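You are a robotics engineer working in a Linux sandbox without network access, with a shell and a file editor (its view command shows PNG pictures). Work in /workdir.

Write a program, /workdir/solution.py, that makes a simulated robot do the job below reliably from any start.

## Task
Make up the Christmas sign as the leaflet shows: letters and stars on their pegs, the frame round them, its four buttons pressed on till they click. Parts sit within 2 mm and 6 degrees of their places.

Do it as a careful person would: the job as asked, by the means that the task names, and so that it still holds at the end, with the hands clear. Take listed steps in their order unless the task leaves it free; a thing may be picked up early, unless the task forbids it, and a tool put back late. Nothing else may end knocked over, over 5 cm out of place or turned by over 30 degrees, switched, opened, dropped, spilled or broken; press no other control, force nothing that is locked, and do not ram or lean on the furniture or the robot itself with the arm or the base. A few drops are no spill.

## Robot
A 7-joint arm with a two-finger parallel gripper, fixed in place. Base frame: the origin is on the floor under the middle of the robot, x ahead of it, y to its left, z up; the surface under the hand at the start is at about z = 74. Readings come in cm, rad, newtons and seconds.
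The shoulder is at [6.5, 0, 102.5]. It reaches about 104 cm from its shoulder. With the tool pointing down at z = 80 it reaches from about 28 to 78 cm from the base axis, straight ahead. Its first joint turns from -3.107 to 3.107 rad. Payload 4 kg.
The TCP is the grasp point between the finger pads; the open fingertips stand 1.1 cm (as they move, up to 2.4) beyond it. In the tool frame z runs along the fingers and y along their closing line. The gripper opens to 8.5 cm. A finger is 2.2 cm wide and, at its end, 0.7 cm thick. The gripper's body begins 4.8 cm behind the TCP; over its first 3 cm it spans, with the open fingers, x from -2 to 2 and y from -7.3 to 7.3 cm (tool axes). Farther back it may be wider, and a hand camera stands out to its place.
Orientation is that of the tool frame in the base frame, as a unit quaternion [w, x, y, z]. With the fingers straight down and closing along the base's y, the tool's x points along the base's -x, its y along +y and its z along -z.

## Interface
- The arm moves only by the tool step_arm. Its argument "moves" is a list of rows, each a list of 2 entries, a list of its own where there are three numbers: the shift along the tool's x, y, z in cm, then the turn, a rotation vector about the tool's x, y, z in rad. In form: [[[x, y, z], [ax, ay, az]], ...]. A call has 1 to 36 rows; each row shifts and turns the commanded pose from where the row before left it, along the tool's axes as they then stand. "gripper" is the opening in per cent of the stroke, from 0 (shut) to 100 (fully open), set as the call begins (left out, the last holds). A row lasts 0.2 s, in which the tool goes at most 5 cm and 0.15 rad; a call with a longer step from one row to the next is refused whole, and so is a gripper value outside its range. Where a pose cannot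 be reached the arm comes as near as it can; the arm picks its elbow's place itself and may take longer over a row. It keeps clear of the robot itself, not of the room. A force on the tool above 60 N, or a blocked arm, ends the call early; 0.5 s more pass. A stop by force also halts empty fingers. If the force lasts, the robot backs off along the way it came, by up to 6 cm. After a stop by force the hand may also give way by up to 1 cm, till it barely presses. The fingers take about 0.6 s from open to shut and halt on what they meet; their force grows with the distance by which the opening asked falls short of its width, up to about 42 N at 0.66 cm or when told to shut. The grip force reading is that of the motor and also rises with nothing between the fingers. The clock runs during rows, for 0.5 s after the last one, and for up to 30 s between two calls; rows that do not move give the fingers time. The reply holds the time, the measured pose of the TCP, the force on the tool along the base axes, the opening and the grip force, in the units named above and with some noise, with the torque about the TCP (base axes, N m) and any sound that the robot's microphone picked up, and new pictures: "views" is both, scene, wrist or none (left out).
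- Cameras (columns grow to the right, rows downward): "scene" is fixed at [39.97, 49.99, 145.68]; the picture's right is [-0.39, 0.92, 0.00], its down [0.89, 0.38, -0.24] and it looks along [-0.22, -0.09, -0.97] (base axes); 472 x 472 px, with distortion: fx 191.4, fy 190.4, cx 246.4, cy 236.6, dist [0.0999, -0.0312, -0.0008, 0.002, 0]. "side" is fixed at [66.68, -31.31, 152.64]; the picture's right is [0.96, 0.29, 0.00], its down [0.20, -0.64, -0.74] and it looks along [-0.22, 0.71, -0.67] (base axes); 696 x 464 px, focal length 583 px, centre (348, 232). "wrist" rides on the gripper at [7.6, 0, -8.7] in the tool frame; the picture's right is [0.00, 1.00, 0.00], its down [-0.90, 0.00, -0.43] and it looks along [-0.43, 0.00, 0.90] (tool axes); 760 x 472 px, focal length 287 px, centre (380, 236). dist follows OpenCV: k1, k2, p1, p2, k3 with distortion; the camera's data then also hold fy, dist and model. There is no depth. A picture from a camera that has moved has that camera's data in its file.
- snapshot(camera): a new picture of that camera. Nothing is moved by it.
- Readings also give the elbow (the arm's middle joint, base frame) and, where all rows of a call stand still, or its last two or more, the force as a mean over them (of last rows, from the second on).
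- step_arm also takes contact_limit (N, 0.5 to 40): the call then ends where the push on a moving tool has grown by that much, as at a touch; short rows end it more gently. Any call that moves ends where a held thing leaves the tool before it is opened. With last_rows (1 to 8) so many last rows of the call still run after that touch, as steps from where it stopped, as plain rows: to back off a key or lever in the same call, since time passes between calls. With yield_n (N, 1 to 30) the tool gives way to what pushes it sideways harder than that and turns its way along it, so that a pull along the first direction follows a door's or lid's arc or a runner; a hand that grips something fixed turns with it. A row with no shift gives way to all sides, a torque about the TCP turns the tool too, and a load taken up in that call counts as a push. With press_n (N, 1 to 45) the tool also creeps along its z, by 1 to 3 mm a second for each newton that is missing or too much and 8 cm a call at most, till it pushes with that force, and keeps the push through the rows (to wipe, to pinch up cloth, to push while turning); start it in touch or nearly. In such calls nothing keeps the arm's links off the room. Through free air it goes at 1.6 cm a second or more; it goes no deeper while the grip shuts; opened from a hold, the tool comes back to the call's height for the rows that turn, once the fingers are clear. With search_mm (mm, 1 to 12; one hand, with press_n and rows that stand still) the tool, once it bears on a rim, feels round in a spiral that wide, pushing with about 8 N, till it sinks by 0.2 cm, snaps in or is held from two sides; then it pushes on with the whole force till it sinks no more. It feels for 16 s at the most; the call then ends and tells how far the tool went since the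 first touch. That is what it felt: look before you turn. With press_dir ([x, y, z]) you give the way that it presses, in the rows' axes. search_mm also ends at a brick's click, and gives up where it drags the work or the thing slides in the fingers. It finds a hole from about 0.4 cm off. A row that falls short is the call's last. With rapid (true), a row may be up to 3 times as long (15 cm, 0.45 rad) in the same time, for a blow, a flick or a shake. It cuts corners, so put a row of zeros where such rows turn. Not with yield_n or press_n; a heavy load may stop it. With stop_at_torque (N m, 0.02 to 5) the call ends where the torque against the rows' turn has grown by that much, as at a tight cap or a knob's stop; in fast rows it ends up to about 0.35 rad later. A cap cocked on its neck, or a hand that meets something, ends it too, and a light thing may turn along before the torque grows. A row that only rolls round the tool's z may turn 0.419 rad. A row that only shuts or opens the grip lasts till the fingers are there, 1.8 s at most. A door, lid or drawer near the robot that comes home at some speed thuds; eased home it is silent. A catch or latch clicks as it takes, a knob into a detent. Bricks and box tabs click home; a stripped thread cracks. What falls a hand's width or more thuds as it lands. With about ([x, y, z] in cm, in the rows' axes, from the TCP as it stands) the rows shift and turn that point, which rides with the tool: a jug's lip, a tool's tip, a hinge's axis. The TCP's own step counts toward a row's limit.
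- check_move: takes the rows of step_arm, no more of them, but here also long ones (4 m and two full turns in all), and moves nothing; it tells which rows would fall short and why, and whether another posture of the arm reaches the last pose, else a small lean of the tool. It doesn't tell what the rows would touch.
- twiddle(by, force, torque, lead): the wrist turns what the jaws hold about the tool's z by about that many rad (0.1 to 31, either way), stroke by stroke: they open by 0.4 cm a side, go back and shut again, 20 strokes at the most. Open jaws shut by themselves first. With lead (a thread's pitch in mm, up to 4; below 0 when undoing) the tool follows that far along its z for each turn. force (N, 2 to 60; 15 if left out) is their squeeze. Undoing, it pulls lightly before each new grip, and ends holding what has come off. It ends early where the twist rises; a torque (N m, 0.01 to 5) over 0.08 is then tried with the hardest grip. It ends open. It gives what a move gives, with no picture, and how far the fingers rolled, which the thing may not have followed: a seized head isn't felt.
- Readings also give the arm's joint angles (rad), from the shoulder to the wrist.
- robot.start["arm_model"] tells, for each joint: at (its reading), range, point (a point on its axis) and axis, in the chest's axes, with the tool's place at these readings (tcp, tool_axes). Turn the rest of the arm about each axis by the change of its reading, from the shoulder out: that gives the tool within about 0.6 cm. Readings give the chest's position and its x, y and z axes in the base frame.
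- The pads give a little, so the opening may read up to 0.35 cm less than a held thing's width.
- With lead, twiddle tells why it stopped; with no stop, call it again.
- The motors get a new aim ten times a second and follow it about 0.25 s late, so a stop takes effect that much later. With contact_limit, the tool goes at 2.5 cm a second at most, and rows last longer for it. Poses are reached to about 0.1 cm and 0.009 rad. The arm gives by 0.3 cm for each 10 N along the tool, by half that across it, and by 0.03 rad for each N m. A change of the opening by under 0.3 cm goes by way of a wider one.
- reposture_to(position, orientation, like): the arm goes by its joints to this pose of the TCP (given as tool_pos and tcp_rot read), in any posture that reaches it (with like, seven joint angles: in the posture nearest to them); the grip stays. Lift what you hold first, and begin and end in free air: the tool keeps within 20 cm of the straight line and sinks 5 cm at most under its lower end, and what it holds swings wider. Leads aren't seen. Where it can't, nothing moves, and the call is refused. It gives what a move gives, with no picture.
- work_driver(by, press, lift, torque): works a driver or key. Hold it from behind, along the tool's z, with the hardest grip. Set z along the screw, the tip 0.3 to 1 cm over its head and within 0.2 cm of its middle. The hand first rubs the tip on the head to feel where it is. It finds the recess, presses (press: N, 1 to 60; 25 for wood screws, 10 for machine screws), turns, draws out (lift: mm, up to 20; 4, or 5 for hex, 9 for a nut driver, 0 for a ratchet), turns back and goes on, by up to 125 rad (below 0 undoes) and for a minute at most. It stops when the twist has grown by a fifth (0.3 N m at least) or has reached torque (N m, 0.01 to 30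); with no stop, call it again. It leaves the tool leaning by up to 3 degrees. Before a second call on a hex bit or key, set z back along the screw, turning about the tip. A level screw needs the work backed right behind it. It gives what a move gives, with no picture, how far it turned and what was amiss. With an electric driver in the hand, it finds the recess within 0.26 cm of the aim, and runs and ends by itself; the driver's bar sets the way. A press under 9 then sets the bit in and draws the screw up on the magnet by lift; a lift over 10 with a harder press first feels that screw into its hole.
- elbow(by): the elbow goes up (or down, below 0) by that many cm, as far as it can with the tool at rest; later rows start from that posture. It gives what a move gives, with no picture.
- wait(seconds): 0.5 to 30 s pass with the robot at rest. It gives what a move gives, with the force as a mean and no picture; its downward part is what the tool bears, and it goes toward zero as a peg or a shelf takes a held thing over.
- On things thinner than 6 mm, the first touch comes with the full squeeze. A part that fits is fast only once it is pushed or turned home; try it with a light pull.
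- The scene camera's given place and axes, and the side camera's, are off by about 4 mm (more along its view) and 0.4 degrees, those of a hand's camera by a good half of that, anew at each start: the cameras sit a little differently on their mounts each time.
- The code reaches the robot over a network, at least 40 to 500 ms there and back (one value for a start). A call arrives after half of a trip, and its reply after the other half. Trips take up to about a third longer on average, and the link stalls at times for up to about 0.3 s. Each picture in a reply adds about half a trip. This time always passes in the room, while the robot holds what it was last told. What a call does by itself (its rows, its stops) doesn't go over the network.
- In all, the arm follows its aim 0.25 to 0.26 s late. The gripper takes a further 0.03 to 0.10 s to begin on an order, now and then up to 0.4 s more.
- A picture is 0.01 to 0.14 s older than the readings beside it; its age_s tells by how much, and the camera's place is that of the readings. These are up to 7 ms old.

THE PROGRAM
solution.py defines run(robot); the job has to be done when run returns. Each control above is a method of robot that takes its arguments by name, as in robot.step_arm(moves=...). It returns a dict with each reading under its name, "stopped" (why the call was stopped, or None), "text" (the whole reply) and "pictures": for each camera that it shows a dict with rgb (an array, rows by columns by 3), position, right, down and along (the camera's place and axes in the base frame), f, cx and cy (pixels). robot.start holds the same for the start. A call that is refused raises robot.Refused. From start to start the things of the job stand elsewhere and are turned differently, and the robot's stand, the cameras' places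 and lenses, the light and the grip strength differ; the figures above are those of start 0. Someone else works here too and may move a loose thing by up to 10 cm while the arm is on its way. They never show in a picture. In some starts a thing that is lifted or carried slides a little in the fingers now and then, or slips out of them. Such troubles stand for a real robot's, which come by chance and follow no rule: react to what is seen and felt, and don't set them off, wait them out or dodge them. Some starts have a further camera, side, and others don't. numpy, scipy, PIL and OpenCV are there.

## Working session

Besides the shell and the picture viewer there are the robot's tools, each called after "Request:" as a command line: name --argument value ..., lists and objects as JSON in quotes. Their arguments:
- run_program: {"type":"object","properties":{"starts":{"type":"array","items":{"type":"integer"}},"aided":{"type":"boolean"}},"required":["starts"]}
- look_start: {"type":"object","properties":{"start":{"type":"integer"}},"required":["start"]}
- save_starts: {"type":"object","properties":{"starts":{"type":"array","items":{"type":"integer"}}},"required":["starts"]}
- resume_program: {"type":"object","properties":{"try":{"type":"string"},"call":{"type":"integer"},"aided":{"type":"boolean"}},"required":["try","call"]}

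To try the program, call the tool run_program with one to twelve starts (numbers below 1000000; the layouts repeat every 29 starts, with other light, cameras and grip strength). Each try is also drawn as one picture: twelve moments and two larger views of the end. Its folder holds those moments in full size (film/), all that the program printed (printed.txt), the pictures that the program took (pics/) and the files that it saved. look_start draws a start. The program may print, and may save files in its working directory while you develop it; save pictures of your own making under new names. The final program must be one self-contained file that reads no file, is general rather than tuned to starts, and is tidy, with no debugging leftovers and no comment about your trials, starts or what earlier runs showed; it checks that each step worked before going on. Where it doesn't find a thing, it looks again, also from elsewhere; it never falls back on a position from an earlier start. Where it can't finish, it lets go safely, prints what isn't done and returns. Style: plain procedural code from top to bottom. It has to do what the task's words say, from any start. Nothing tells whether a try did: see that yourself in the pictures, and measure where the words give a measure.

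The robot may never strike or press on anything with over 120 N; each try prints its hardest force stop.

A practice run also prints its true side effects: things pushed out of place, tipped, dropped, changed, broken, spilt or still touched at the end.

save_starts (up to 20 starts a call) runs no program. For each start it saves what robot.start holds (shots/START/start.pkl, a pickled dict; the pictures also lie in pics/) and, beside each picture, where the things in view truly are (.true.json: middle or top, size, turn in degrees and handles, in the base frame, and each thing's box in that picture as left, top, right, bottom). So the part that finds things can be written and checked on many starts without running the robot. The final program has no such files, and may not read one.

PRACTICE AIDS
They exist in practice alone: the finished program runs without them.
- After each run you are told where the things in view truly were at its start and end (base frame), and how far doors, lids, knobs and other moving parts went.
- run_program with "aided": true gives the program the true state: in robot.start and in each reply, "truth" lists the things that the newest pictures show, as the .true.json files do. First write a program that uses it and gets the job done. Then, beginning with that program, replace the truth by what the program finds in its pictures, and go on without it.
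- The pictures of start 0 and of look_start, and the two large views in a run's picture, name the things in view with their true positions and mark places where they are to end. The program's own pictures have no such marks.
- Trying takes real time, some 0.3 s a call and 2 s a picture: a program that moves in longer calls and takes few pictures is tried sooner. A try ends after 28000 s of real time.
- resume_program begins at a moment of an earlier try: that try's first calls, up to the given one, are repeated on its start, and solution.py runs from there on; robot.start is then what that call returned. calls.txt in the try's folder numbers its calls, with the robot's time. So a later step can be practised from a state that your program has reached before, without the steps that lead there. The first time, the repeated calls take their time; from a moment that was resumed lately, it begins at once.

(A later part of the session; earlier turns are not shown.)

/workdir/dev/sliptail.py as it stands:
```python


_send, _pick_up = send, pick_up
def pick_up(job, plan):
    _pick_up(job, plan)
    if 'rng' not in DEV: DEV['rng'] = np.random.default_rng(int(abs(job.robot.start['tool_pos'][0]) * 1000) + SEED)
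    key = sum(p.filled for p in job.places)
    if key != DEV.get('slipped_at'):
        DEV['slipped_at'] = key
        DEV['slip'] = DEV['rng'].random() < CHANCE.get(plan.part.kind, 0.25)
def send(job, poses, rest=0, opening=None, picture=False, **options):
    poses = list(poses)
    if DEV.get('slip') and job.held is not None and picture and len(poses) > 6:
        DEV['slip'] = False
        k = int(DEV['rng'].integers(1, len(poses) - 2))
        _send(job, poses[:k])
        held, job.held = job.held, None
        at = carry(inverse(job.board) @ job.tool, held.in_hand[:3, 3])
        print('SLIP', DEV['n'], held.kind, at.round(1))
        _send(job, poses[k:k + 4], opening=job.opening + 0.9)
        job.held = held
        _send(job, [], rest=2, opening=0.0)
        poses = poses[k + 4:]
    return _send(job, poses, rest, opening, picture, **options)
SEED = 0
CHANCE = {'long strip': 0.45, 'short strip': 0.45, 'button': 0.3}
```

```bash
cd /workdir && cat src/45_plan.py src/50_move.py
```

```text
# ---------------------------------------------------------------- choosing grips

TILTS = (0.0, 0.12, 0.24, -0.15, 0.36, -0.3, 0.48, 0.6, 0.7, 0.8, 0.9)
HOVER = 0.9                     # a part is measured this high over its pegs


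def holds_of(part, tilt):
    """The ways to hold a part: the middle between the pads, the side of the camera, the width and a cost."""
    kind, quarter = part.kind, np.pi / 2
    if part.shape.righting is not None:
        offsets, width = ((0.0,), 1.6) if kind == "button" else ((0.0, 2.5, -2.5, 5.0, -5.0), THICK)
        return [(x, 0.0, yaw, width, 0.1 * abs(x)) for x in offsets for yaw in (0.0, np.pi)]
    if kind == "H":
        return ([(0.0, y, yaw, 4.2, 0.15 * abs(y)) for y in (0.0, 1.4, -1.4) for yaw in (quarter, -quarter)]
                + [(x, 0.0, yaw, 5.0, 0.25) for x in (1.45, -1.45) for yaw in (0.0, np.pi)])
    if kind == "O":
        return [(0.0, 0.0, k * quarter, 4.2 if k % 2 else 5.0, 0.0) for k in range(4)]
    if kind == "star":
        # An upright pad lies between two points; a tilted one would ride up on them, so it takes one point.
        offset, side, width = (0.31, quarter, 4.18) if abs(tilt) < 0.2 else (0.74, 0.0, 4.55)
        return [(*(offset * heading(point)[:2]), point + side + turn, width, 0.0)
                for point in quarter + np.arange(5) * 2 * np.pi / 5 for turn in (0.0, np.pi)]
    if kind == "button":
        return [(0.0, 0.0, yaw, 1.6, 0.0) for yaw in np.arange(16) * np.pi / 8]
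    # A strip is held so that the camera has one of its holes in sight.
    offsets = (3.7, 4.4, 5.1, 5.8, 6.5, 8.0) if kind == "long strip" else (0.0, 0.8, 1.6, 2.8, 4.2)
    return [(x * np.cos(yaw), 0.0, yaw, 1.8, 0.05 * x) for x in offsets for yaw in (0.0, np.pi)]


def grip_pose(part, hold, tilt):
    """The tool in the part's frame, with what the pads touch centred on the hold."""
    x, y, yaw, width, _ = hold
    if part.shape.righting is None:
        tip_gap = 0.35 if part.kind == "button" else 0.25
    else:
        tip_gap = 0.25 if part.kind == "button" else 1.05
    pad = np.array(list(product(np.linspace(-1.1, 1.1, 23), [0.0], finger_tip(width) - np.linspace(0, 2, 21))))
    pad = carry(tool_pose((0, 0, 0), 0.0, tilt), pad)
    height = tip_gap - pad[:, 2].min()
    touching = pad[pad[:, 2] + height < max(THICK - 0.1, tip_gap + 0.7), 0]
    return tool_pose((x, y, height) - (touching.min() + touching.max()) / 2 * heading(yaw), yaw, tilt)


def things_about(job, but=None):
    """The shape and pose of everything of the kit that lies about."""
    things = [(SHAPES["board"], job.board)] + [(p.shape, job.board @ p.pose) for p in job.places if p.filled]
    return things + [(part.shape, part.pose) for part in job.loose if part is not but]


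def clearance(job, points, floor=0.0, but=None):
    """How far the points stay from the pegs and from the kit's things that stand above a floor."""
    least, middle = 9.0, points.mean(axis=0)
    spread = np.linalg.norm(points[:, :2] - middle[:2], axis=1).max() + 3.0
    for shape, pose in things_about(job, but):
        if pose[2, 3] + shape.height > floor + 0.1 and np.linalg.norm((pose[:3, 3] - middle)[:2]) < shape.radius + spread:
            least = min(least, solid_distance(shape, carry(inverse(pose), points)).min())
    offsets = carry(inverse(job.board), points)[:, None] - job.peg_tops
    return min(least, np.maximum(np.linalg.norm(offsets[..., :2], axis=2) - 0.27, offsets[..., 2]).min())


def crowding(job, tool, opening, floor, but=None):
    """A cost for the nearness of the hand to other things: 0 with room to spare, over 3 where it would touch."""
    fingers, body = carry(tool, finger_points(opening)), carry(tool, body_points(opening))
    room = clearance(job, fingers, floor, but)
    cost = 12 * max(0.3 - min(room, fingers[:, 2].min() - job.table + 0.15), 0) + 0.8 * max(0.7 - room, 0)
    cost += 5 * max(1.0 - min(clearance(job, body), body[:, 2].min() - job.table), 0)
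    if job.leaflet is not None:
        cost += 3 * max(2.0 - leaflet_distance(job, np.r_[fingers, body]).min(), 0)
    return cost + clutter_under(job, np.r_[fingers[::3], body[body[:, 2] < job.table + 4.5]])


def clutter_under(job, points):
    """A cost for the unknown things that stand under these points."""
    near = job.clutter[np.linalg.norm((job.clutter - points.mean(axis=0))[:, :2], axis=1) < 16]
    return min(0.3 * (np.linalg.norm(near[:, None, :2] - points[:, :2], axis=2) < 0.45).any(axis=1).sum(), 3.0)


def entry_height(place):
    """How far above its seat a part meets its pegs."""
    return BOARD_SIZE[2] + pegs_of(place)[1] - place.pose[2, 3] - faces_at(place.shape, np.array(99.0))[0]


def within_reach(tool, rise):
    return reachable(tool) and reachable(shifted(tool, rise * UP))


def seated_tool(job, place, turn, in_hand):
    """The tool's pose that seats a part at its place, or None. A strip leans a little where it's too far else."""
    seat = job.board @ place.pose @ flat_pose(0, 0, 0, turn)
    for lean in (0.0, 0.03, -0.03, 0.06, -0.06, 0.09, -0.09, 0.12, -0.12) if place.shape.radius > 5 else (0.0,):
        middle = pose_of((0, 0, np.mean(place.shape.tab[1:])))
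        tool = shifted(seat, 0.9 * abs(lean) * UP) @ middle @ pose_of(turn=(lean, 0, 0)) @ inverse(in_hand @ middle)
        if within_reach(tool, entry_height(place) + HOVER):
            return tool, abs(lean)
    return None, 0.0


def best_seating(job, place, in_hand, width):
    """The cost and the turn of the best way round to set a part on its place with this grip."""
    options = [(np.inf, 0.0)]
    turns = place.shape.turns or 16
    for turn in np.arange(turns) * 2 * np.pi / turns:
        tool, lean = seated_tool(job, place, turn, in_hand)
        if tool is not None:
            sight = outline_distance(SHAPES["board"], carry(inverse(job.board) @ tool, (5.0, 0.0, 0.0)))
            cost = 8 * lean + strain(tool) + 0.2 * max(sight + 2, 0)
            if cost < min(options)[0]:
                options.append((cost + crowding(job, tool, width + 0.5, (job.board @ place.pose)[2, 3]), turn))
    return min(options)


def plan_grip(job, part, place):
    """The best grip that takes this part from where it lies to the place (or just up, with no place), or None."""
    best = None
    choices = [(hold, tilt) for tilt in TILTS for hold in holds_of(part, tilt)]
    for hold, tilt in sorted(choices, key=lambda choice: choice[0][4] + 2 * abs(choice[1])):
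        cost = hold[4] + 2 * abs(tilt) + 10 * max(0.8 - part.rating, 0)
        if best is not None and cost > best.cost:
            break
        grip = grip_pose(part, hold, tilt)
        tool = part.pose @ grip
        if not within_reach(tool, 3.5):
            continue
        tightness, opening = min((extra + crowding(job, tool, hold[3] + play, 0.0, part), hold[3] + play)
                                 for play, extra in ((0.7, 0.0), (0.35, 0.7)))
        cost += strain(tool) + tightness
        cost += 2.5 * sum(abs(tool[:3, 1] @ failed[:3, 1]) > 0.95 and apart(tool, failed)[0] < 1.2
                          for failed in job.failed_grips)
        if part.shape.righting is not None:
            cost += 2 if -0.56 < tool_angles(part.shape.righting @ grip)[1] < 0.92 else 8
        elif place is not None and (best is None or cost < best.cost):
            cost += best_seating(job, place, inverse(grip), hold[3])[0]
        if cost < (np.inf if best is None else best.cost):
            best = SimpleNamespace(cost=cost, part=part, grip=grip, width=hold[3], opening=opening, tightness=tightness)
    return best


def plan_drag(job, part):
    """The shift that takes a hemmed-in part into the open, and the pose of the shut fingers on its top."""
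    outline, floor = carry(part.pose, part.shape.hull[::2]), part.pose[2, 3]

    def hindrance(way):
        room = [min(clearance(job, outline + share * way, floor, part), 2.5) for share in (0.3, 0.6, 1.0)]
        return clutter_under(job, outline + way) - sum(room)

    way = min((3.0 * heading(angle) for angle in np.arange(16) * np.pi / 8), key=hindrance)
    spots = [(x, y, part.shape.height) for x, y in product((0.0, -1.4, 1.4), (0.0, -0.3, 0.3, -0.6, 0.6))
             if outline_distance(part.shape, np.array([x, y])) < 0.05]
    options = []
    for spot, yaw, tilt in product(spots, np.arange(4) * np.pi / 2, (0.0, 0.2, 0.4, 0.6)):
        tool = tool_pose((0, 0, 0), yaw_of(part.pose) + yaw, tilt)
        tool = shifted(tool, carry(part.pose, spot) - carry(tool, (-1.1 * (tilt > 0), 0, finger_tip(0.0))))
        if within_reach(tool, 2.5) and reachable(shifted(tool, way)):
            cost = 0.5 * np.linalg.norm(spot[:2]) + 2 * tilt + strain(tool) + crowding(job, tool, 0.0, 0.0, part)
            options.append((cost, len(options), tool))
    return (way, min(options)[2]) if options else None


def parts_for(job, place):
    return [part for part in job.loose if (part.kind, part.colour) == (place.kind, place.colour)]


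def plan_for(job, place, just_up=False):
    """The best grip on any part for this place; one that lies on the board has to go first."""
    parts = [part for part in parts_for(job, place) if over_board(job, part.pose)] or parts_for(job, place)
    plans = [plan_grip(job, part, None if just_up else place) for part in parts]
    return min((plan for plan in plans if plan is not None), key=lambda plan: plan.cost, default=None)


def pair_cost(job, first, second):
    """What it costs to fill two places in this order; the first part is in the fingers' way for the second."""
    plans = [plan_for(job, first)]
    first.filled = True
    plans.append(plan_for(job, second))
    first.filled = False
    return sum(30.0 if plan is None else plan.cost for plan in plans)


# ---------------------------------------------------------------- moving the arm

class Trouble(Exception):
    """A step didn't work out as planned."""


def note_reply(job, reply):
    w, x, y, z = reply["tcp_rot"]
    job.reply = reply
    job.tool = pose_of(reply["tool_pos"], Rotation.from_quat([x, y, z, w]).as_rotvec())
    job.opening = reply["opening"]
    job.force = np.array(reply.get("mean force", reply["contact_force"]))
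    job.sounds += str(reply.get("heard") or "")
    if reply.get("heard"): print('   heard', DEV['n'], reply["heard"])  #DBG


def line_to(start, goal, step):
    """Evenly spaced poses on the straight way to the goal."""
    turn = turn_of(inverse(start) @ goal)
    shift = goal[:3, 3] - start[:3, 3]
    count = int(np.ceil(max(np.linalg.norm(shift) / step, np.linalg.norm(turn) / 0.13, 1e-6)))
    return [shifted(start @ pose_of(turn=turn * k / count), shift * k / count) for k in range(1, count + 1)]


def send(job, poses, rest=0, opening=None, picture=False, **options):
    """Takes the tool through the poses and lets it rest for some rows. Tells whether it got there."""
    poses = list(poses)
    poses += [poses[-1] if poses else job.aim] * rest
    if opening is not None:
        options["gripper"] = float(np.clip(100 * opening / STROKE, 0, 100))
    while poses:
        batch, poses = poses[:36], poses[36:]
        steps = [inverse(a) @ b for a, b in zip([job.aim] + batch, batch)]
        rows = [[step[:3, 3].round(5).tolist(), turn_of(step).round(6).tolist()] for step in steps]
        views = "wrist" if picture and not poses else "none"
        note_reply(job, job.robot.step_arm(moves=rows, views=views, **options))
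        options.pop("gripper", None)
        stopped = bool(job.reply["stopped"]) or "out of reach" in job.reply["text"]
        if stopped: print('   stop', DEV['n'], str(job.reply["stopped"])[:90], "out of reach" in job.reply["text"], np.round(job.reply["contact_force"], 1))  #DBG
        follow_aim(job, batch)
        if job.held is not None and job.opening < 0.4:
            job.lost_at, job.held = carry(job.tool, job.held.in_hand[:3, 3]), None
            raise Trouble("the part slipped out of the fingers")
        if stopped:
            return False
    return True


def follow_aim(job, poses):
    """Keeps track of the commanded pose, which the rows start from and the readings don't tell."""
    stopped = job.reply["stopped"] or ""
    if "on the row's line" in stopped:
        way = [pose for a, b in zip([job.aim] + poses, poses) for pose in line_to(a, b, 0.03)]
        job.aim = min(way, key=lambda pose: np.linalg.norm((pose - job.tool)[:3, 3]))
    else:
        job.aim = job.tool.copy() if stopped else poses[-1]
    distance, angle = apart(job.aim, job.tool)
    if np.linalg.norm(job.force) < 2.5 and np.linalg.norm(job.reply["torque"]) < 0.15:
        if angle > 0.016 or distance > 0.5: print('   resync', DEV['n'], round(distance, 2), round(angle, 3))  #DBG
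        if angle > 0.016:
            job.aim = job.tool.copy()
        elif distance > 0.25:
            job.aim = shifted(job.aim, (job.tool - job.aim)[:3, 3] * (1 - 0.25 / distance))


def take_view(job):
    """The newest hand camera picture with what is needed to measure in it."""
    if "wrist" not in job.reply.get("pictures", {}):
        note_reply(job, job.robot.snapshot(camera="wrist"))
    return make_view(job.reply["pictures"]["wrist"], job.tool, job.mount, job.opening)


def polar_of(pose):
    radius = np.linalg.norm((pose[:3, 3] - SHOULDER)[:2])
    return np.array([azimuth_of(pose[:3, 3]), radius, pose[2, 3], spin_of(pose), *tool_angles(pose)[1:]])


def pose_from_polar(polar):
    """The pose for these polar figures, drawn in towards the robot where it would be out of reach."""
    azimuth, radius, height, spin, tilt, roll = polar
    position = SHOULDER * (1, 1, 0) + radius * heading(azimuth) + height * UP
    pose = tool_pose(position, azimuth + spin, tilt, roll)
    for _ in range(4):
        excess = np.linalg.norm(wrist_of(pose) - SHOULDER) - REACH
        pose = shifted(pose, -max(excess, 0) * heading(azimuth))
    return pose


def in_reach(pose):
    return pose_from_polar(polar_of(pose))


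def polar_path(corners, step):
    """Poses along an arc round the robot from one set of polar figures to the next."""
    poses = []
    for a, b in zip(corners, corners[1:]):
        change = b - a
        length = np.linalg.norm([change[0] * max(a[1], b[1]), change[1], change[2]])
        turn = np.linalg.norm([change[0] + change[3], change[4], change[5]])
        count = int(np.ceil(max(length / step, turn / (0.03 * step), 1e-6)))
        poses += [pose_from_polar(a + change * k / count) for k in range(1, count + 1)]
    return poses


def in_short_steps(start, poses):
    return [pose for a, b in zip([start] + poses, poses) for pose in line_to(a, b, 4.8)]


def look_pose(spot, height, spin=0.0, tilt=0.3):
    """The tool pose that puts the camera at this height straight over a spot of the table."""
    pose = tool_pose((0, 0, 0), azimuth_of(spot) + spin, tilt)
    polar = polar_of(shifted(pose, np.array([spot[0], spot[1], TABLE + height]) - carry(pose, CAMERA_PLACE)))
    polar[1] = max(polar[1], 28.0)
    return pose_from_polar(polar)


def take_posture(job, goal):
    """Brings the arm by its joints to these angles in short legs, leaving out any that the robot refuses."""
    now = np.array(job.reply["joint angles"])
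    for joints in np.linspace(now, goal, int(np.abs(now - goal).max() / 0.8) + 2)[1:]:
        pose = tool_at(joints)
        x, y, z, w = Rotation.from_matrix(pose[:3, :3]).as_quat()
        with suppress(job.robot.Refused):
            note_reply(job, job.robot.reposture_to(position=pose[:3, 3].tolist(), orientation=[w, x, y, z],
                                                   like=joints.tolist()))
        print('   leg', DEV['n'], joints.round(2), np.abs(job.reply["joint angles"] - joints).max().round(1), job.tool[:3, 3].round(1))  #DBG
    job.aim = job.tool.copy()


def unwind(job):
    """Lifts the hand over everything on the table and takes an easy posture there, by way of an upright upper arm."""
    rise(job, max(job.table + 34 - job.aim[2, 3], 0), step=4.0)
    azimuth, joints = np.clip(azimuth_of(job.tool[:3, 3]), *FREE_SECTOR), job.reply["joint angles"]
    take_posture(job, [min(joints[0], joints[2] + FREE_SECTOR[1]), 0.0, joints[2], 1.8, *joints[4:]])
    take_posture(job, [azimuth, 0.3, 0.0, 1.45, 0.0, 1.1, 0.0])


def has_flipped(job):
    joints = job.reply["joint angles"]
    return joints[5] < 0 or abs(joints[0] - posture_for(job.tool)[0]) > 1.4


def hand_points(job):
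    """Points on the hand and on what it holds, in the tool's frame."""
    points = np.r_[finger_points(job.opening)[::3], body_points(job.opening)]
    return points if job.held is None else np.r_[points, carry(job.held.in_hand, job.held.shape.hull[::6])]


def room_on(job, path):
    """How far the hand stays from the leaflet and from the robot's column along a path."""
    points = np.concatenate([carry(pose, hand_points(job)) for pose in path])
    room = np.linalg.norm(points[points[:, 2] < 100, :2], axis=1).min(initial=99.0) - 12.0
    return room if job.leaflet is None else min(room, leaflet_distance(job, points).min())


def droop_of(shape):
    """How far a part's end may sink when it swings in the fingers."""
    return 0.14 * shape.radius if shape.radius > 5 else 0.0


def way_round(job, start, end, detour, spun, most_tilt):
    """Up to a height that clears the table's things, round the robot, and down to the end.

    spun is how much of its spin the hand has made when it sets out and when it arrives.
    """
    corners = start + (end - start) * np.array([[0.0], [0.15], [0.85], [1.0]])
    corners[1:3, 3] = start[3] + (end[3] - start[3]) * np.array(spun)
    corners[1:3, 4] = np.minimum(corners[1:3, 4], most_tilt)
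    lowest = min((hand_points(job) @ pose_from_polar(corner)[2, :3]).min() for corner in corners)
    height, step = (CLEAR_HEIGHT, 4.0) if job.held is None else (CLEAR_HEIGHT + droop_of(job.held.shape), 2.2)
    corners[:, 2] = np.maximum(corners[:, 2], job.table + height - lowest)
    corners[1:3, 1:3] += detour
    return polar_path([start, *corners, end], step)


def way_to(job, goal):
    """A way to the goal that leaves room round the hand and keeps the joints from flipping."""
    distance, angle = apart(job.aim, goal)
    if distance < 4.0 and angle < 0.15 and np.linalg.norm((goal - job.aim)[:2, 3]) < 0.8:
        return line_to(job.aim, goal, 1.5)
    room = min(2.5, room_on(job, [job.aim, goal]) - 0.2)
    risk = max(flip_risk(job.aim), flip_risk(goal)) + 0.1
    swings = [((0.15, 0.85), 1.0), ((1.0, 1.0), 1.0), ((0.0, 0.0), 1.0), ((0.0, 1.0), 0.3), ((0.0, 1.0), 0.0)]
    options = []
    for detour, swing in product([(0, 0), (-6, 0), (6, 0), (-12, 4), (-12, 14)], swings):
        path = way_round(job, polar_of(job.aim), polar_of(goal), detour, *swing)
        cost = 5 * max(room - room_on(job, path), 0) + max(max(map(flip_risk, path)) - risk, 0)
        options.append((cost, len(options), path))
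        if cost == 0:
            break
    if len(options) > 1: print('   way', DEV['n'], min(options)[1], round(min(options)[0], 2), round(options[0][0], 2))  #DBG
    return min(options)[2]


def raise_elbow(job):
    if abs(job.reply["joint angles"][2]) > 0.6:
        note_reply(job, job.robot.elbow(by=20))
        print('   elbow', job.reply["joint angles"], apart(job.aim, job.tool))  #DBG


def head_for(job, goal, opening):
    """Takes the tool through free air to the goal, unwinding the arm if need be. Tells whether it got there."""
    for attempt in range(3):
        if attempt:
            print('   unwind', DEV['n'], arrived, job.reply["joint angles"], polar_of(job.tool).round(2))  #DBG
            unwind(job)
        raise_elbow(job)
        arrived = send(job, in_short_steps(job.aim, way_to(job, goal)), rest=3, opening=opening, picture=True)
        if arrived and (attempt or job.held is not None or not has_flipped(job)):
            return True
    return False


def look_from(job, pose):
    """A picture from this pose, or from as near to it as the arm gets."""
    head_for(job, pose, STROKE if job.held is None else None)
    return take_view(job)


def travel(job, goal, opening=None):
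    if not head_for(job, goal, opening):
        raise Trouble("the arm can't get there")


def go_straight(job, goal, step, **options):
    return send(job, line_to(job.aim, goal, step), **options)


def rise(job, height, way=UP, step=1.0, **options):
    """Lifts the tool along a straight way, as far as it reaches."""
    return go_straight(job, in_reach(shifted(job.aim, height * way)), step, **options)


def lower(job, depth, step, limit):
    """Lowers the tool till it's that much deeper or pushes with the limit."""
    return go_straight(job, shifted(job.aim, -depth * UP), step, rest=1, contact_limit=limit)


def step_to(job, goal, point, step=1.0, **options):
    """Turns the tool as the goal stands and puts a point of its frame where the goal has it, allowing for
    what the arm is off by now. Gives what the point is off by afterwards."""
    go_straight(job, shifted(goal, carry(job.aim, point) - carry(job.tool, point)), step, rest=2, **options)
    return carry(job.tool, point) - carry(goal, point)


def settle_at(job, goal, point, tolerance=0.07):
    """Steps to the goal through free air till the point is there."""
    for _ in range(4):
        gap = step_to(job, goal, point, contact_limit=8)
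        print('   settle', np.abs(gap[:2]).max().round(3), gap[2].round(2))  #DBG
        if job.reply["stopped"]:
            raise Trouble("the hand met something")
        if np.linalg.norm(gap * (1, 1, 0.6)) < tolerance:
            return
```

```bash
cd /workdir && cat src/60_survey.py; cat dev/logtail.py
```

```text
# ---------------------------------------------------------------- looking round

def look_at_board(job, spot):
    """Looks for the board from close above a spot, and notes where it lies."""
    for height, back in ((31, 5), (34, -4)):
        view = look_from(job, look_pose(spot - back * heading(azimuth_of(spot)), height))
        fitted = find_board(job, view, spot, 16)
        if fitted is not None:
            job.board = laid_flat(job, fitted.pose)
            print('   board', job.board[:3, 3].round(2), np.degrees(yaw_of(job.board)).round(1))  #DBG
            return True
    return False


def locate_board(job):
    """Finds the board where it was last seen, or else by looking all round from high up."""
    if job.board is not None and look_at_board(job, job.board[:3, 3]):
        return
    azimuth = azimuth_of(job.tool[:3, 3])
    for turn in (0.0, -0.8, 0.8, 1.6, -1.6, -2.4, 2.4, 0.0):
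        if abs(azimuth + turn) < 2.6:
            view = look_from(job, look_pose(SHOULDER + 50 * heading(azimuth + turn), 44))
            guess = find_gingham(job, view, view.camera[:3, 3], 45)
            if guess is not None and look_at_board(job, guess[:3, 3]):
                return
    raise Trouble("the board is nowhere to be seen")


def adjust_mount(job, sightings):
    """The camera's mount and the board's pose that best explain all sightings, and the pixels left over."""
    def model(x):
        return job.mount @ pose_of(x[:3], x[3:6] / 20), job.board @ flat_pose(*x[6:9], x[9] / 20)

    def gaps(x):
        mount, board = model(x)
        for view, _ in sightings:
            view.camera = view.tool @ mount
        return np.concatenate([edge_gaps(view, board, edges) for view, edges in sightings])

    rough = least_squares(gaps, np.zeros(10), loss="soft_l1")
    result = least_squares(gaps, rough.x, loss="cauchy", f_scale=0.5)
    print('   calibration', result.x.round(3), [round(float(np.median(np.abs(edge_gaps(v, model(result.x)[1], e)))), 2) for v, e in sightings])  #DBG
    return *model(result.x), max(np.median(np.abs(edge_gaps(view, model(result.x)[1], edges))) for view, edges in sightings)


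def calibrate(job):
    """Finds how the camera really sits on the hand, and the table's height, from five views of the gingham."""
    for _ in range(4):
        locate_board(job)
        azimuth, sightings = azimuth_of(job.board[:3, 3]), []
        for height, spin, tilt in ((22, -1.57, 0.4), (19, -1.57, -0.15), (20, 0, 0.1), (19, 1.57, -0.15), (22, 1.57, 0.4)):
            spot = job.board[:3, 3] - 4 * heading(azimuth) + 12 * (0.4 - tilt) * heading(azimuth + spin)
            view = look_from(job, look_pose(spot, height, spin, tilt))
            fitted = fit_board(job, view, job.board, (12, 6, 3, 2), loose=10)
            if fitted is None:
                break
            sightings.append((view, fitted.edges))
        else:
            mount, board, left_over = adjust_mount(job, sightings)
            if left_over < 0.6:
                job.mount, job.board, job.table = mount, board, board[2, 3]
                return
    raise Trouble("the camera could not be calibrated")


def survey_spots(job):
    """Where to look for parts: behind, beside and before the board, and then farther out."""
    middle, across, away = job.board[:3, 3], job.board[:3, 0], job.board[:3, 1]
    away = away * np.sign(away @ (middle - SHOULDER))
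    offsets = [(0, 8), (26, 8), (26, -13), (0, -15), (-26, -13), (-26, 8),
               (-40, 18), (-48, -8), (-12, -26), (12, -26), (48, -8), (40, 18), (13, 0), (-13, 0)]
    return [middle + x * across + y * away for x, y in offsets]


def note_parts(job, view, kinds):
    """Adds to the known loose parts those of these kinds that the picture shows."""
    for kind, colour in kinds:
        part = SimpleNamespace(kind=kind, colour=colour, shape=SHAPES[kind], fresh=False)
        for match, pose in find_parts(job, view, part):
            rating = match - 0.001 * np.linalg.norm(pose[:3, 3] - view.camera[:3, 3])
            rivals = [known for known in job.loose if known.colour == colour
                      and overlap(part.shape, pose, known.shape, known.pose)]
            if all(known.rating < rating for known in rivals):
                job.loose = [known for known in job.loose if not any(known is rival for rival in rivals)]
                job.loose.append(SimpleNamespace(**vars(part), pose=pose, rating=rating))


def missing_kinds(job):
    open_places = [place for place in job.places if not place.filled]
    kinds = [(place.kind, place.colour) for place in open_places]
    return sorted({kind for kind, place in zip(kinds, open_places) if len(parts_for(job, place)) < kinds.count(kind)})


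def survey(job):
    """Finds the leaflet, the loose parts, and where other things stand on the table."""
    steps = np.arange(-55.0, 55.0, 0.4)
    job.clutter = job.board[:3, 3] + np.array(list(product(steps, steps, [0.0])))
    kinds = missing_kinds(job)
    for count, spot in enumerate(survey_spots(job)):
        if count >= 6 and not missing_kinds(job) and job.leaflet is not None:
            break
        view = look_from(job, look_pose(spot, 40))
        if job.leaflet is None:
            job.leaflet = find_leaflet(job, view)
        note_parts(job, view, kinds if count < 6 else missing_kinds(job))
        note_clutter(job, view)
    for shape, pose in things_about(job):
        job.clutter = job.clutter[outline_distance(shape, carry(inverse(pose), job.clutter)) > (1.7 if shape.radius > 5 else 1.0)]
    job.spots = [part.pose for part in job.loose]
    print('survey', count, 'missing', missing_kinds(job), 'loose', len(job.loose), 'leaflet', job.leaflet is not None, 'clutter', len(job.clutter))  #DBG


def close_views(job, spot, radius):
    """Two pictures of a spot from different sides."""
    views = []
    for spin in sorted((-0.9, 0.9), key=lambda spin: abs(spin - spin_of(job.aim))):
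        poses = [look_pose(spot + (0.2 - tilt) * height * heading(azimuth_of(spot) + spin), height, spin, tilt)
                 for height in np.arange(21 + radius, 43, 3.0) for tilt in (0.45, 0.2, 0.0)]
        best = min(poses, key=lambda pose: 5 * max(2.5 - room_on(job, [pose]), 0) + flip_risk(pose))
        views.append(look_from(job, best))
    return views


def look_closely(job, place, spot):
    """Looks for a further part for this place round a spot, and notes it."""
    DEV['tag'] = 'search'  #DBG
    views = close_views(job, spot, place.shape.radius)
    if outline_distance(SHAPES["board"], carry(inverse(job.board), spot)) < 5:
        check_board(job, views)
    part = find_stray(job, views, place, spot, 14)
    if part is not None: print('   found', DEV['n'], part.shape.righting is not None and part.shape.height, part.pose[:3, 3].round(2), round(slope_of(part.pose), 2), round(part.rating, 2))  #DBG
    if part is not None: DEV.setdefault('fits', []).extend([(DEV['n'], part.shape, part.pose, 0), (DEV['n'] - 1, part.shape, part.pose, 0)])  #DBG
    seat = job.board @ place.pose
    if (part is None or part.rating < 0.6) and min(face_colour(view, place, seat) for view in views) > 0.8:
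        part = SimpleNamespace(kind=place.kind, colour=place.colour, shape=place.shape, fresh=True, pose=seat, rating=0.7)
    if part is None or part.rating < 0.6:
        return False
    job.loose.append(part)
    return True


def check_board(job, views):
    """Corrects the board's pose by these pictures, or finds it anew if it has been moved."""
    fits = [fitted for fitted in (fit_board(job, view, job.board) for view in views) if fitted is not None]
    if fits:
        job.board = laid_flat(job, max(fits, key=lambda fitted: fitted.edges.good.sum()).pose)
    else:
        locate_board(job)


def search_for(job, place, near):
    """Looks for a part that isn't where it was: first round a spot, then all over the table."""
    if near is not None and look_closely(job, place, near):
        return
    middle = job.board[:3, 3] if near is None else near
    for spot in sorted(survey_spots(job), key=lambda spot: np.linalg.norm(spot - middle)):
        view = look_from(job, look_pose(spot, 40))
        part = find_stray(job, [view], place, view.camera[:3, 3], 30)
        if part is not None and look_closely(job, place, part.pose[:3, 3]):
            return




DEV = {}
_run = run
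def run(robot):
    import pickle, time, traceback
    log = []
    def keep(name, kw, r):
        d = {k: v for k, v in r.items() if k != 'pictures'}
        if 'wrist' in r.get('pictures', {}):
            p = dict(r['pictures']['wrist']); p['png'] = cv2.imencode('.png', p.pop('rgb'))[1]; d['wrist'] = p
        d['call'] = (name, kw); d['tag'] = DEV.get('tag'); log.append(d); DEV['n'] = len(log) - 1
    class Wrap:
        start = robot.start; Refused = robot.Refused
        def __getattr__(self, name):
            def f(**kw):
                r = getattr(robot, name)(**kw)
                if name != 'check_move': keep(name, kw, r)
                return r
            return f
    keep('start', {}, robot.start)
    t0 = time.time()
    import sys
    out = sys.stdout; sys.stdout = open('dbg.txt', 'w', buffering=1)
    try:
        _run(Wrap())
    except Exception:
        traceback.print_exc(limit=-4, file=sys.stdout)
    finally:
        pickle.dump(log, open('log.pkl', 'wb'))
        if 'job' in DEV: DEV['job'] = {k: v for k, v in vars(DEV['job']).items() if k not in ('robot', 'reply')}
        pickle.dump(DEV, open('dev.pkl', 'wb'))
        sys.stdout.close(); sys.stdout = out
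        print(open('dbg.txt').read().strip().split('\n')[-1][:150])
        print('real', round(time.time() - t0), 'cpu', round(time.process_time()))
DEV = {}
```

```bash
cd /workdir && cat src/70_work.py
```

```text
# ---------------------------------------------------------------- picking up and laying down

def forget(job, part):
    job.loose = [other for other in job.loose if other is not part]


def lose(job, part, why):
    forget(job, part)
    job.lost_at = part.pose[:3, 3]
    raise Trouble(why)


def lies_otherwise(job, view, part):
    """Whether a close picture shows that a part lies another way up or round; if so, that is noted."""
    forget(job, part)
    other = find_stray(job, [view], part, part.pose[:3, 3], 3)
    found = other is not None and other.rating > 0.62
    job.loose.append(other if found else part)
    return found


def look_again(job, plan):
    """Looks at the part from just over the grip and corrects its pose."""
    part = plan.part
    DEV['tag'] = 'pregrasp'  #DBG
    travel(job, in_reach(shifted(part.pose @ plan.grip, 3.5 * UP)), plan.opening)
    view = take_view(job)
    pose, match, _ = fit_part([view], part, part.pose, LYING, (10, 6, 3, 2))
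    print('   pregrasp', DEV['n'], round(match, 2), np.round(apart(pose, part.pose), 3))  #DBG
    DEV.setdefault('fits', []).append((DEV['n'], part.shape, pose, 0))  #DBG
    fresh, part.fresh = part.fresh, False
    if match < (0.42 if apart(pose, part.pose)[0] < 0.1 else 0.62):
        if part.kind == "button" and lies_otherwise(job, view, part):
            raise Trouble("the part lies otherwise than it seemed")
        if fresh and face_colour(view, part, part.pose) > 0.7:
            return
        lose(job, part, "the part isn't where it was")
    if not part.shape.turns:
        pose = pose @ flat_pose(0, 0, 0, yaw_of(inverse(pose) @ part.pose))
    moved, part.pose = apart(pose, part.pose), pose
    if moved[0] > 0.6 or moved[1] > 0.2:
        raise Trouble("the part lies otherwise than it seemed")


def pick_up(job, plan):
    """Grips the part and lifts it."""
    look_again(job, plan)
    part, goal = plan.part, plan.part.pose @ plan.grip
    job.failed_grips.append(goal)
    settle_at(job, shifted(goal, 1.8 * UP), (0, 0, 0), tolerance=0.12)
    shortfall = step_to(job, goal, (0, 0, 0), 0.45, contact_limit=6)[2]
    if shortfall > (1.1 if part.kind == "button" else 0.5):
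        raise Trouble("a finger met something beside the part")
    send(job, [], rest=3, opening=0.0)
    print('   grip', job.opening, plan.width, job.reply["grip_force"], np.round(job.force, 1), np.round(apart(goal, job.tool), 3))  #DBG
    if abs(job.opening - plan.width + 0.1) > 0.45:
        send(job, [], rest=3, opening=max(job.opening + 0.6, plan.opening))
        lose(job, part, "the fingers didn't close on the part")
    job.failed_grips.pop()
    forget(job, part)
    in_hand = inverse(plan.grip)
    in_hand[::2, 3] = (inverse(job.tool) @ part.pose)[::2, 3]
    job.held = SimpleNamespace(kind=part.kind, colour=part.colour, shape=part.shape, in_hand=in_hand,
                               sure=slope_of(part.pose) < 0.01, misses=0, firm=shortfall < 0.5)
    rise(job, 2.5)
    if 'after_pick' in DEV: DEV['after_pick'](job)  #DBG


def drag_clear(job, part, way, tool):
    """Slides a part away from what hems it in, with the shut fingertips on its top."""
    print('   drag', DEV['n'], way.round(1), carry(inverse(part.pose), tool[:3, 3]).round(1), np.round(tool_angles(tool), 2))  #DBG
    travel(job, shifted(tool, 2.5 * UP), 0.0)
    settle_at(job, shifted(tool, 1.0 * UP), (0, 0, 0), tolerance=0.12)
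    lower(job, 1.3, 0.2, 2.5)
    pressing = dict(press_n=4, press_dir=(-job.aim[2, :3]).tolist())
    send(job, [job.aim] * 4 + line_to(job.aim, shifted(job.aim, way), 0.3), **pressing)
    print('   dragged', job.reply["contact_force"], (job.tool - tool)[:3, 3].round(2))  #DBG
    rise(job, 2.5)
    forget(job, part)
    job.failed_grips, job.lost_at = [], part.pose[:3, 3] + way


def look_in_hand(job, view):
    """Measures how the part sits between the fingers; it may have slid or swung there."""
    held, view = job.held, masked(view, view.in_picture)
    upright = inverse(tool_pose((0, 0, 0), 0, tool_angles(view.tool)[1]))
    pivot, guess = view.tool @ pose_of((0, 0, finger_tip(job.opening) - 0.5)) @ upright, view.tool @ held.in_hand
    pose, match, _ = fit_part([view], held, guess, GRIPPED, (6, 3, 2), pivot)
    starts = [pose]
    if match < 0.8:
        slides = product(np.arange(-1.5, 1.6, 0.15), np.arange(-1.2, 0.7, 0.2), np.arange(-0.6, 0.61, 0.1))
        poses = pivot @ np.array([pose_of((x, 0, z), (0, swing, 0)) for x, z, swing in slides]) @ inverse(pivot) @ guess
        edges = seen_edges(held.shape, held.colour, carry(inverse(guess), view.camera[:3, 3]))
        starts += list(best_guesses(view, edges, held.colour, poses, 0.12, 3))
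    slid, slid_match, _ = max((fit_part([view], held, start, SLID, (6, 3, 2), pivot) for start in starts),
                              key=lambda fit: fit[1])
    d = inverse(guess) @ pose; e = inverse(guess) @ slid  #DBG
    print('   in hand', DEV['n'], round(match, 2), d[:3, 3].round(2), turn_of(d).round(3), '| free', round(slid_match, 2), e[:3, 3].round(2), turn_of(e).round(3))  #DBG
    differs = held.shape.radius > 2 and apart(slid, pose)[0] > 0.25
    if slid_match > match + (-0.03 if differs else 0.1) or not held.sure:
        pose, match = slid, slid_match
    DEV.setdefault('fits', []).append((DEV['n'], held.shape, pose, 0))  #DBG
    if match > 0.4:
        held.in_hand, held.sure = inverse(view.tool) @ pose, True
    return match > 0.4


def let_go(job, play, way):
    """Opens the fingers by some play and draws them off along a way."""
    job.held = None
    send(job, [], rest=3, opening=job.opening + play)
    rise(job, 3.0, way, rest=2, picture=True)


def put_down(job):
    """Lays the held part on a free spot of the table, well within reach; one that had tipped over is set up."""
    held, options = job.held, []
    as_held = pose_of(turn=turn_of(tool_pose((0, 0, 0), 0.0) @ held.in_hand))
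    lies = [(0.0, np.eye(4) if held.shape.righting is None else held.shape.righting), (8.0, np.eye(4)), (16.0, as_held)]
    spots = job.spots + [shifted(a, (b - a)[:3, 3] / 2) for a, b in zip(job.spots, job.spots[3:])]
    for spot, yaw, (cost, lie) in product(spots, np.arange(12) * np.pi / 6, lies):
        pose = spot @ flat_pose(0, 0, 0, yaw) @ lie
        tool, hull = pose @ inverse(held.in_hand), carry(pose, held.shape.hull[::3])
        lift = job.table - min(hull[:, 2].min(), carry(tool, finger_points(job.opening + 0.5))[:, 2].min() - 0.1)
        tool = shifted(tool, lift * UP)
        if tool[2, 2] < -0.57 and within_reach(tool, 3.5):
            cost += 2 * max(2.5 - clearance(job, hull), 0) + strain(tool) + clutter_under(job, hull)
            cost += 0.05 * abs(np.linalg.norm((spot[:3, 3] - SHOULDER)[:2]) - 55)
            if not options or cost < min(options)[0]:
                options.append((cost + crowding(job, tool, job.opening + 0.5, 0.0), len(options), tool))
    if not options:
        raise Trouble("there's no place to lay the part down")
    goal = min(options)[2]
    print('   put down', DEV['n'], round(min(options)[0], 1), goal[:3, 3].round(1), np.round(tool_angles(goal), 2))  #DBG
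    travel(job, shifted(goal, 3.0 * UP))
    step_to(job, goal, (0, 0, 0), 0.3, contact_limit=4)
    job.lost_at = carry(job.tool, held.in_hand[:3, 3])
    let_go(job, 0.5, -job.tool[:3, 2])


# ---------------------------------------------------------------- mounting

# Where a hole is tried beside the measured place after each miss.
FEELING = 0.11 * np.array([(0, 0, 0), (0, 0, 0), (1, 0, 0), (-1, 0, 0), (0, 1, 0), (0, -1, 0)])


def line_up(job, place):
    """Holds the part over its place and measures both in one picture. Gives the tool's pose that seats it."""
    located = False
    for leeway in (droop_of(place.shape), 0.0, 0.0, 0.0, 0.0):
        cost, turn = best_seating(job, place, job.held.in_hand, job.opening)
        if cost > 8:
            return None
        goal = seated_tool(job, place, turn, job.held.in_hand)[0]
        DEV['tag'] = 'hover'  #DBG
        travel(job, in_reach(shifted(goal, (entry_height(place) + HOVER + leeway) * UP)))
        view = take_view(job)
        if not look_in_hand(job, view):
            return None
        fitted = fit_board(job, view, job.board)
        if fitted is None: print('   no board', DEV['n'])  #DBG
        if fitted is not None:
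            d = inverse(job.board @ place.pose) @ fitted.pose @ place.pose  #DBG
            print('   board off', d[:3, 3].round(3), turn_of(d).round(4))  #DBG
            job.board = laid_flat(job, fitted.pose)
        elif not located:
            rise(job, 3.0)
            locate_board(job)
            located = True
            continue
        seat = seated_tool(job, place, turn, job.held.in_hand)[0]
        if not leeway and seat is not None and apart(seat, goal)[0] < 0.6 and apart(seat, goal)[1] < 0.07:
            return seat
    return None


def miss(job, why):
    job.held.misses += 1
    raise Trouble(why)


def poke(job, goal, point):
    """One step down that puts a hole on its peg. Tells how hard the part then bears on something, less what
    friction explains."""
    gap = step_to(job, goal, point)
    print('   poke', DEV['n'], gap.round(2), job.force.round(1), np.round(job.reply["torque"], 2))  #DBG
    return job.force[2] - 0.5 * np.linalg.norm(job.force[:2])


def thread_strip(job, goal, entry):
    """Gets a strip's two holes on their posts, the one farther from the hand first.

    The lap joints have next to no play. So each strip is kept to the outside of its posts, and each end of an
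    upper strip is eased past the one under it in turn.
    """
    holes = carry(job.held.in_hand, np.c_[job.held.shape.holes, [0.0, 0.0]])
    near, far = sorted(holes, key=np.linalg.norm)
    way = carry(goal, near) - carry(goal, far)
    outward = unit(np.cross(UP, way) * (np.cross(UP, way) @ (goal - job.board)[:3, 3]))

    def slanted(far_height, near_height, along=0.0, aside=0.0):
        slant = pose_of(carry(goal, far), (near_height - far_height) * np.cross(way, UP) / (way @ way))
        return shifted(slant @ pose_of(-carry(goal, far)) @ goal, far_height * UP + along * unit(way) + aside * outward)

    def load_on_far_end():
        twist = 100 * np.array(job.reply["torque"]) - np.cross(job.tool[:3, :3] @ near, job.force)
        return twist @ np.cross(UP, way) / (way @ way)

    settle_at(job, slanted(entry + 0.3, entry + 1.2), far)
    unloaded = load_on_far_end()
    poke(job, slanted(entry - 0.45, entry + 0.45), far)
    print('   far end', round(load_on_far_end() - unloaded, 2), round(np.linalg.norm(job.force[:2]), 1))  #DBG
    if load_on_far_end() - unloaded > 0.7 + 0.4 * np.linalg.norm(job.force[:2]):
        miss(job, "the strip's far end missed its post")
    step_to(job, slanted(entry - 0.6, entry + 0.3), near)
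    if poke(job, slanted(entry - 0.75, entry - 0.35), near) > 3:
        miss(job, "the strip's near end missed its post")
    if job.held.shape.tab[1] > 0:
        for far_height, near_height, along in ((0.75, 1.1, 0.13), (0.25, 0.85, 0.13), (0.2, 0.8, -0.13), (0.15, 0.3, -0.13)):
            gap = step_to(job, slanted(far_height, near_height, along, 0.13), near, 0.3, contact_limit=12)
            print('   ledge', gap.round(2), job.force.round(1), round(load_on_far_end() - unloaded, 2))  #DBG
    for _ in range(3):
        height = step_to(job, slanted(0, 0, 0, 0.15), near, 0.35, contact_limit=10)[2]
        print('   far end at last', round(load_on_far_end() - unloaded, 2), job.force.round(1), round(height, 2), round(job.force @ outward, 1))  #DBG
        if height < 0.18:
            break
        print('   wiggle', DEV['n'])  #DBG
        sways = (0.12, 0.25, 0.25, 0.12, 0.0, -0.12, -0.25, -0.25, -0.12, 0.0)
        send(job, [slanted(height - 0.13, height - 0.13, along, 0.22) for along in sways], rest=2)


def clicked(job):
    return "snap" in job.sounds.split("pop")[-1]


def click_home(job):
    """Pushes a button on in small steps till it clicks, and takes the push off again."""
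    for _ in range(5):
        if clicked(job) or job.force[2] > 22 or not lower(job, 0.2, 0.1, 15):
            break
    print('   click', repr(job.sounds), np.round(job.force, 1))  #DBG
    if job.force[2] > 4:
        rise(job, 0.03 * job.force[2])


def set_on_pegs(job, place, goal):
    """Lowers the held part onto its pegs, lets go, and makes sure that it sits."""
    goal = shifted(goal, FEELING[job.held.misses])
    entry, middle = entry_height(place), job.held.in_hand[:3, 3]
    DEV['tag'] = 'insert'  #DBG
    job.sounds = ""
    if place.kind.endswith("strip"):
        thread_strip(job, goal, entry)
    else:
        settle_at(job, shifted(goal, (entry + 0.27) * UP), middle)
        if poke(job, shifted(goal, (entry - 0.35) * UP), middle) > 3:
            miss(job, "the part missed its pegs")
        step_to(job, goal, middle, 0.25, contact_limit=10)
    print('   insert', not job.reply["stopped"], (job.tool - goal)[:3, 3].round(2), np.round(job.force, 1), np.round(job.reply["torque"], 2), job.opening)  #DBG
    if job.tool[2, 3] - goal[2, 3] > (0.55 if place.kind == "button" else 0.33):
        miss(job, "the part didn't go down on its pegs")
    if place.kind == "button":
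        click_home(job)
    DEV['tag'] = 'verify'  #DBG
    let_go(job, 0.7, UP)
    if not (sits(job, [take_view(job)], place) or clicked(job) or inspect(job, place)):
        job.lost_at = (job.board @ place.pose)[:3, 3]
        raise Trouble("the part doesn't sit in its place")
    if place.kind == "button" and not clicked(job):
        press_button(job, place)


def sits(job, views, place):
    """Whether the pictures show the part seated in its place."""
    seat = job.board @ place.pose
    pose, match, _ = fit_part(views, place, seat, SEATED, (6, 3, 2))
    d = inverse(seat) @ pose  #DBG
    print('   verify', DEV['n'], round(match, 2), d[:3, 3].round(2), turn_of(d).round(3))  #DBG
    DEV.setdefault('fits', []).append((DEV['n'], place.shape, pose, 0))  #DBG
    return match > 0.55 and np.abs(carry(pose, place.shape.face) - carry(seat, place.shape.face)).max() < 0.4


def inspect(job, place):
    """Takes a second look at a place, from two sides."""
    views = close_views(job, (job.board @ place.pose)[:3, 3], place.shape.radius)
    check_board(job, views)
    return sits(job, views, place)


def press_button(job, place):
    """Presses a button that sits on its post with the shut fingertips till it clicks."""
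    top = carry(job.board @ place.pose, place.shape.height * UP)
    poses = [tool_pose((0, 0, 0), azimuth_of(top), tilt) for tilt in (0.0, 0.1, 0.2, 0.3)]
    poses = [shifted(pose, top - carry(pose, (0, 0, finger_tip(0.0)))) for pose in poses]
    goal = next((pose for pose in poses if within_reach(pose, 2.5)), poses[-1])
    travel(job, shifted(goal, 2.5 * UP), 0.0)
    settle_at(job, shifted(goal, 1.2 * UP), (0, 0, 0), tolerance=0.12)
    lower(job, 1.3, 0.15, 12)
    click_home(job)
    rise(job, 3.0)
    if not clicked(job):
        job.lost_at = top
        raise Trouble("the button didn't click")


# ---------------------------------------------------------------- the job

ATTEMPTS = 20


def fetch(job, place):
    """Finds a part for the place and picks it up; where no grip will seat it, any grip is taken."""
    if job.lost_at is not None or not parts_for(job, place):
        near, job.lost_at = job.lost_at, None
        search_for(job, place, near)
    plan = plan_for(job, place) or plan_for(job, place, just_up=True)
    if plan is None:
        job.vain_searches += 1
        raise Trouble("no such part is in sight and within reach")
    print(place.colour, place.kind, 't', job.reply['t'], 'cost', round(plan.cost, 1), round(plan.tightness, 1), 'grip', plan.grip[:3, 3].round(1), np.round(tool_angles(plan.grip), 2), np.round(job.reply["joint angles"], 1))  #DBG
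    failures = sum(solid_distance(plan.part.shape, carry(inverse(plan.part.pose), grip[:3, 3])) < 3
                   for grip in job.failed_grips)
    drag = plan_drag(job, plan.part) if plan.tightness > 2 and plan.tightness + 2.5 * failures > 7.5 else None
    if drag is not None and (failures > 1 or plan.part.pose[2, 3] < job.table + 0.5):
        drag_clear(job, plan.part, *drag)
        raise Trouble("it lay too near other things for a grip")
    pick_up(job, plan)


def fill(job, place):
    """Puts a part in its place, trying anew whenever a step goes wrong."""
    job.vain_searches = 0
    for _ in range(ATTEMPTS):
        try:
            if job.held is None:
                fetch(job, place)
            fit_to_mount = job.held.firm and job.held.shape.righting is None and job.held.misses < len(FEELING)
            goal = line_up(job, place) if fit_to_mount else None
            if goal is None:
                put_down(job)
                continue
            set_on_pegs(job, place, goal)
            place.filled = True
            return
        except Trouble as trouble:
            print(f"{place.colour} {place.kind}: {trouble}")
            back_off(job)
        if job.vain_searches == 2:
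            break
    raise Trouble(f"The {place.colour} {place.kind} could not be mounted.")


def back_off(job):
    """Takes the hand, with what it holds, straight up off the pegs."""
    try:
        if job.tool[2, 3] < job.table + 10:
            rise(job, 2.4)
    except Trouble as trouble:
        print(trouble)


def empty_places(job, places, spot, radius):
    """Those of the places round a spot in which neither of two pictures shows the part."""
    DEV['tag'] = 'final'  #DBG
    views = close_views(job, spot, radius)
    check_board(job, views)
    print('   final', [round(max(face_colour(view, p, job.board @ p.pose) for view in views), 2) for p in places])  #DBG
    return [place for place in places if max(face_colour(view, place, job.board @ place.pose) for view in views) < 0.6]


def check_sign(job):
    """Looks the finished sign over and puts back what has come off."""
    for place in empty_places(job, job.places, job.board[:3, 3], 12):
        spot = (job.board @ place.pose)[:3, 3]
        if empty_places(job, [place], spot, place.shape.radius):
            place.filled, job.lost_at = False, spot
            fill(job, place)


def make_sign(job, steps):
    if has_flipped(job) or abs(job.reply["joint angles"][2]) > 0.6 or abs(spin_of(job.tool)) > 2.3:
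        unwind(job)
    rise(job, max(TABLE + 33 - job.aim[2, 3], 0), step=4.0, opening=STROKE)
    calibrate(job)
    survey(job)
    for step in steps:
        if step[0].kind == "H" and pair_cost(job, *step[::-1]) + 0.7 < pair_cost(job, *step):
            step.reverse()
        for place in step:
            fill(job, place)
    check_sign(job)


def stand_clear(job):
    """Lays down what is still held and takes the hand up."""
    try:
        if job.held is not None:
            put_down(job)
        rise(job, max(job.table + 20 - job.aim[2, 3], 0), step=3.0)
    except (Trouble, job.robot.Refused) as trouble:
        print(trouble)


def run(robot):
    steps = board_places()
    places = [place for step in steps for place in step]
    job = SimpleNamespace(robot=robot, mount=nominal_mount(), table=TABLE, board=None, leaflet=None, held=None,
                          places=places, loose=[], spots=[], failed_grips=[], lost_at=None, sounds="",
                          peg_tops=np.concatenate([feet + height * UP for feet, height in map(pegs_of, places)]))
    DEV['job'] = job  #DBG
    note_reply(job, robot.start)
    job.aim = job.tool.copy()
    try:
        make_sign(job, steps)
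    except (Trouble, robot.Refused) as trouble:
        print(trouble)
    stand_clear(job)
    undone = [f"{place.colour} {place.kind}" for place in places if not place.filled]
    print("Not done: " + ", ".join(undone) if undone else "The sign is made up.")
```

```bash
cd /workdir && cat src/*.py dev/sliptail.py dev/logtail.py > solution.py && python3 -c "import ast;ast.parse(open('solution.py').read())" && tail -3 dev/sliptail.py
```

```text
    return _send(job, poses, rest, opening, picture, **options)
SEED = 0
CHANCE = {'long strip': 0.45, 'short strip': 0.45, 'button': 0.3}
```

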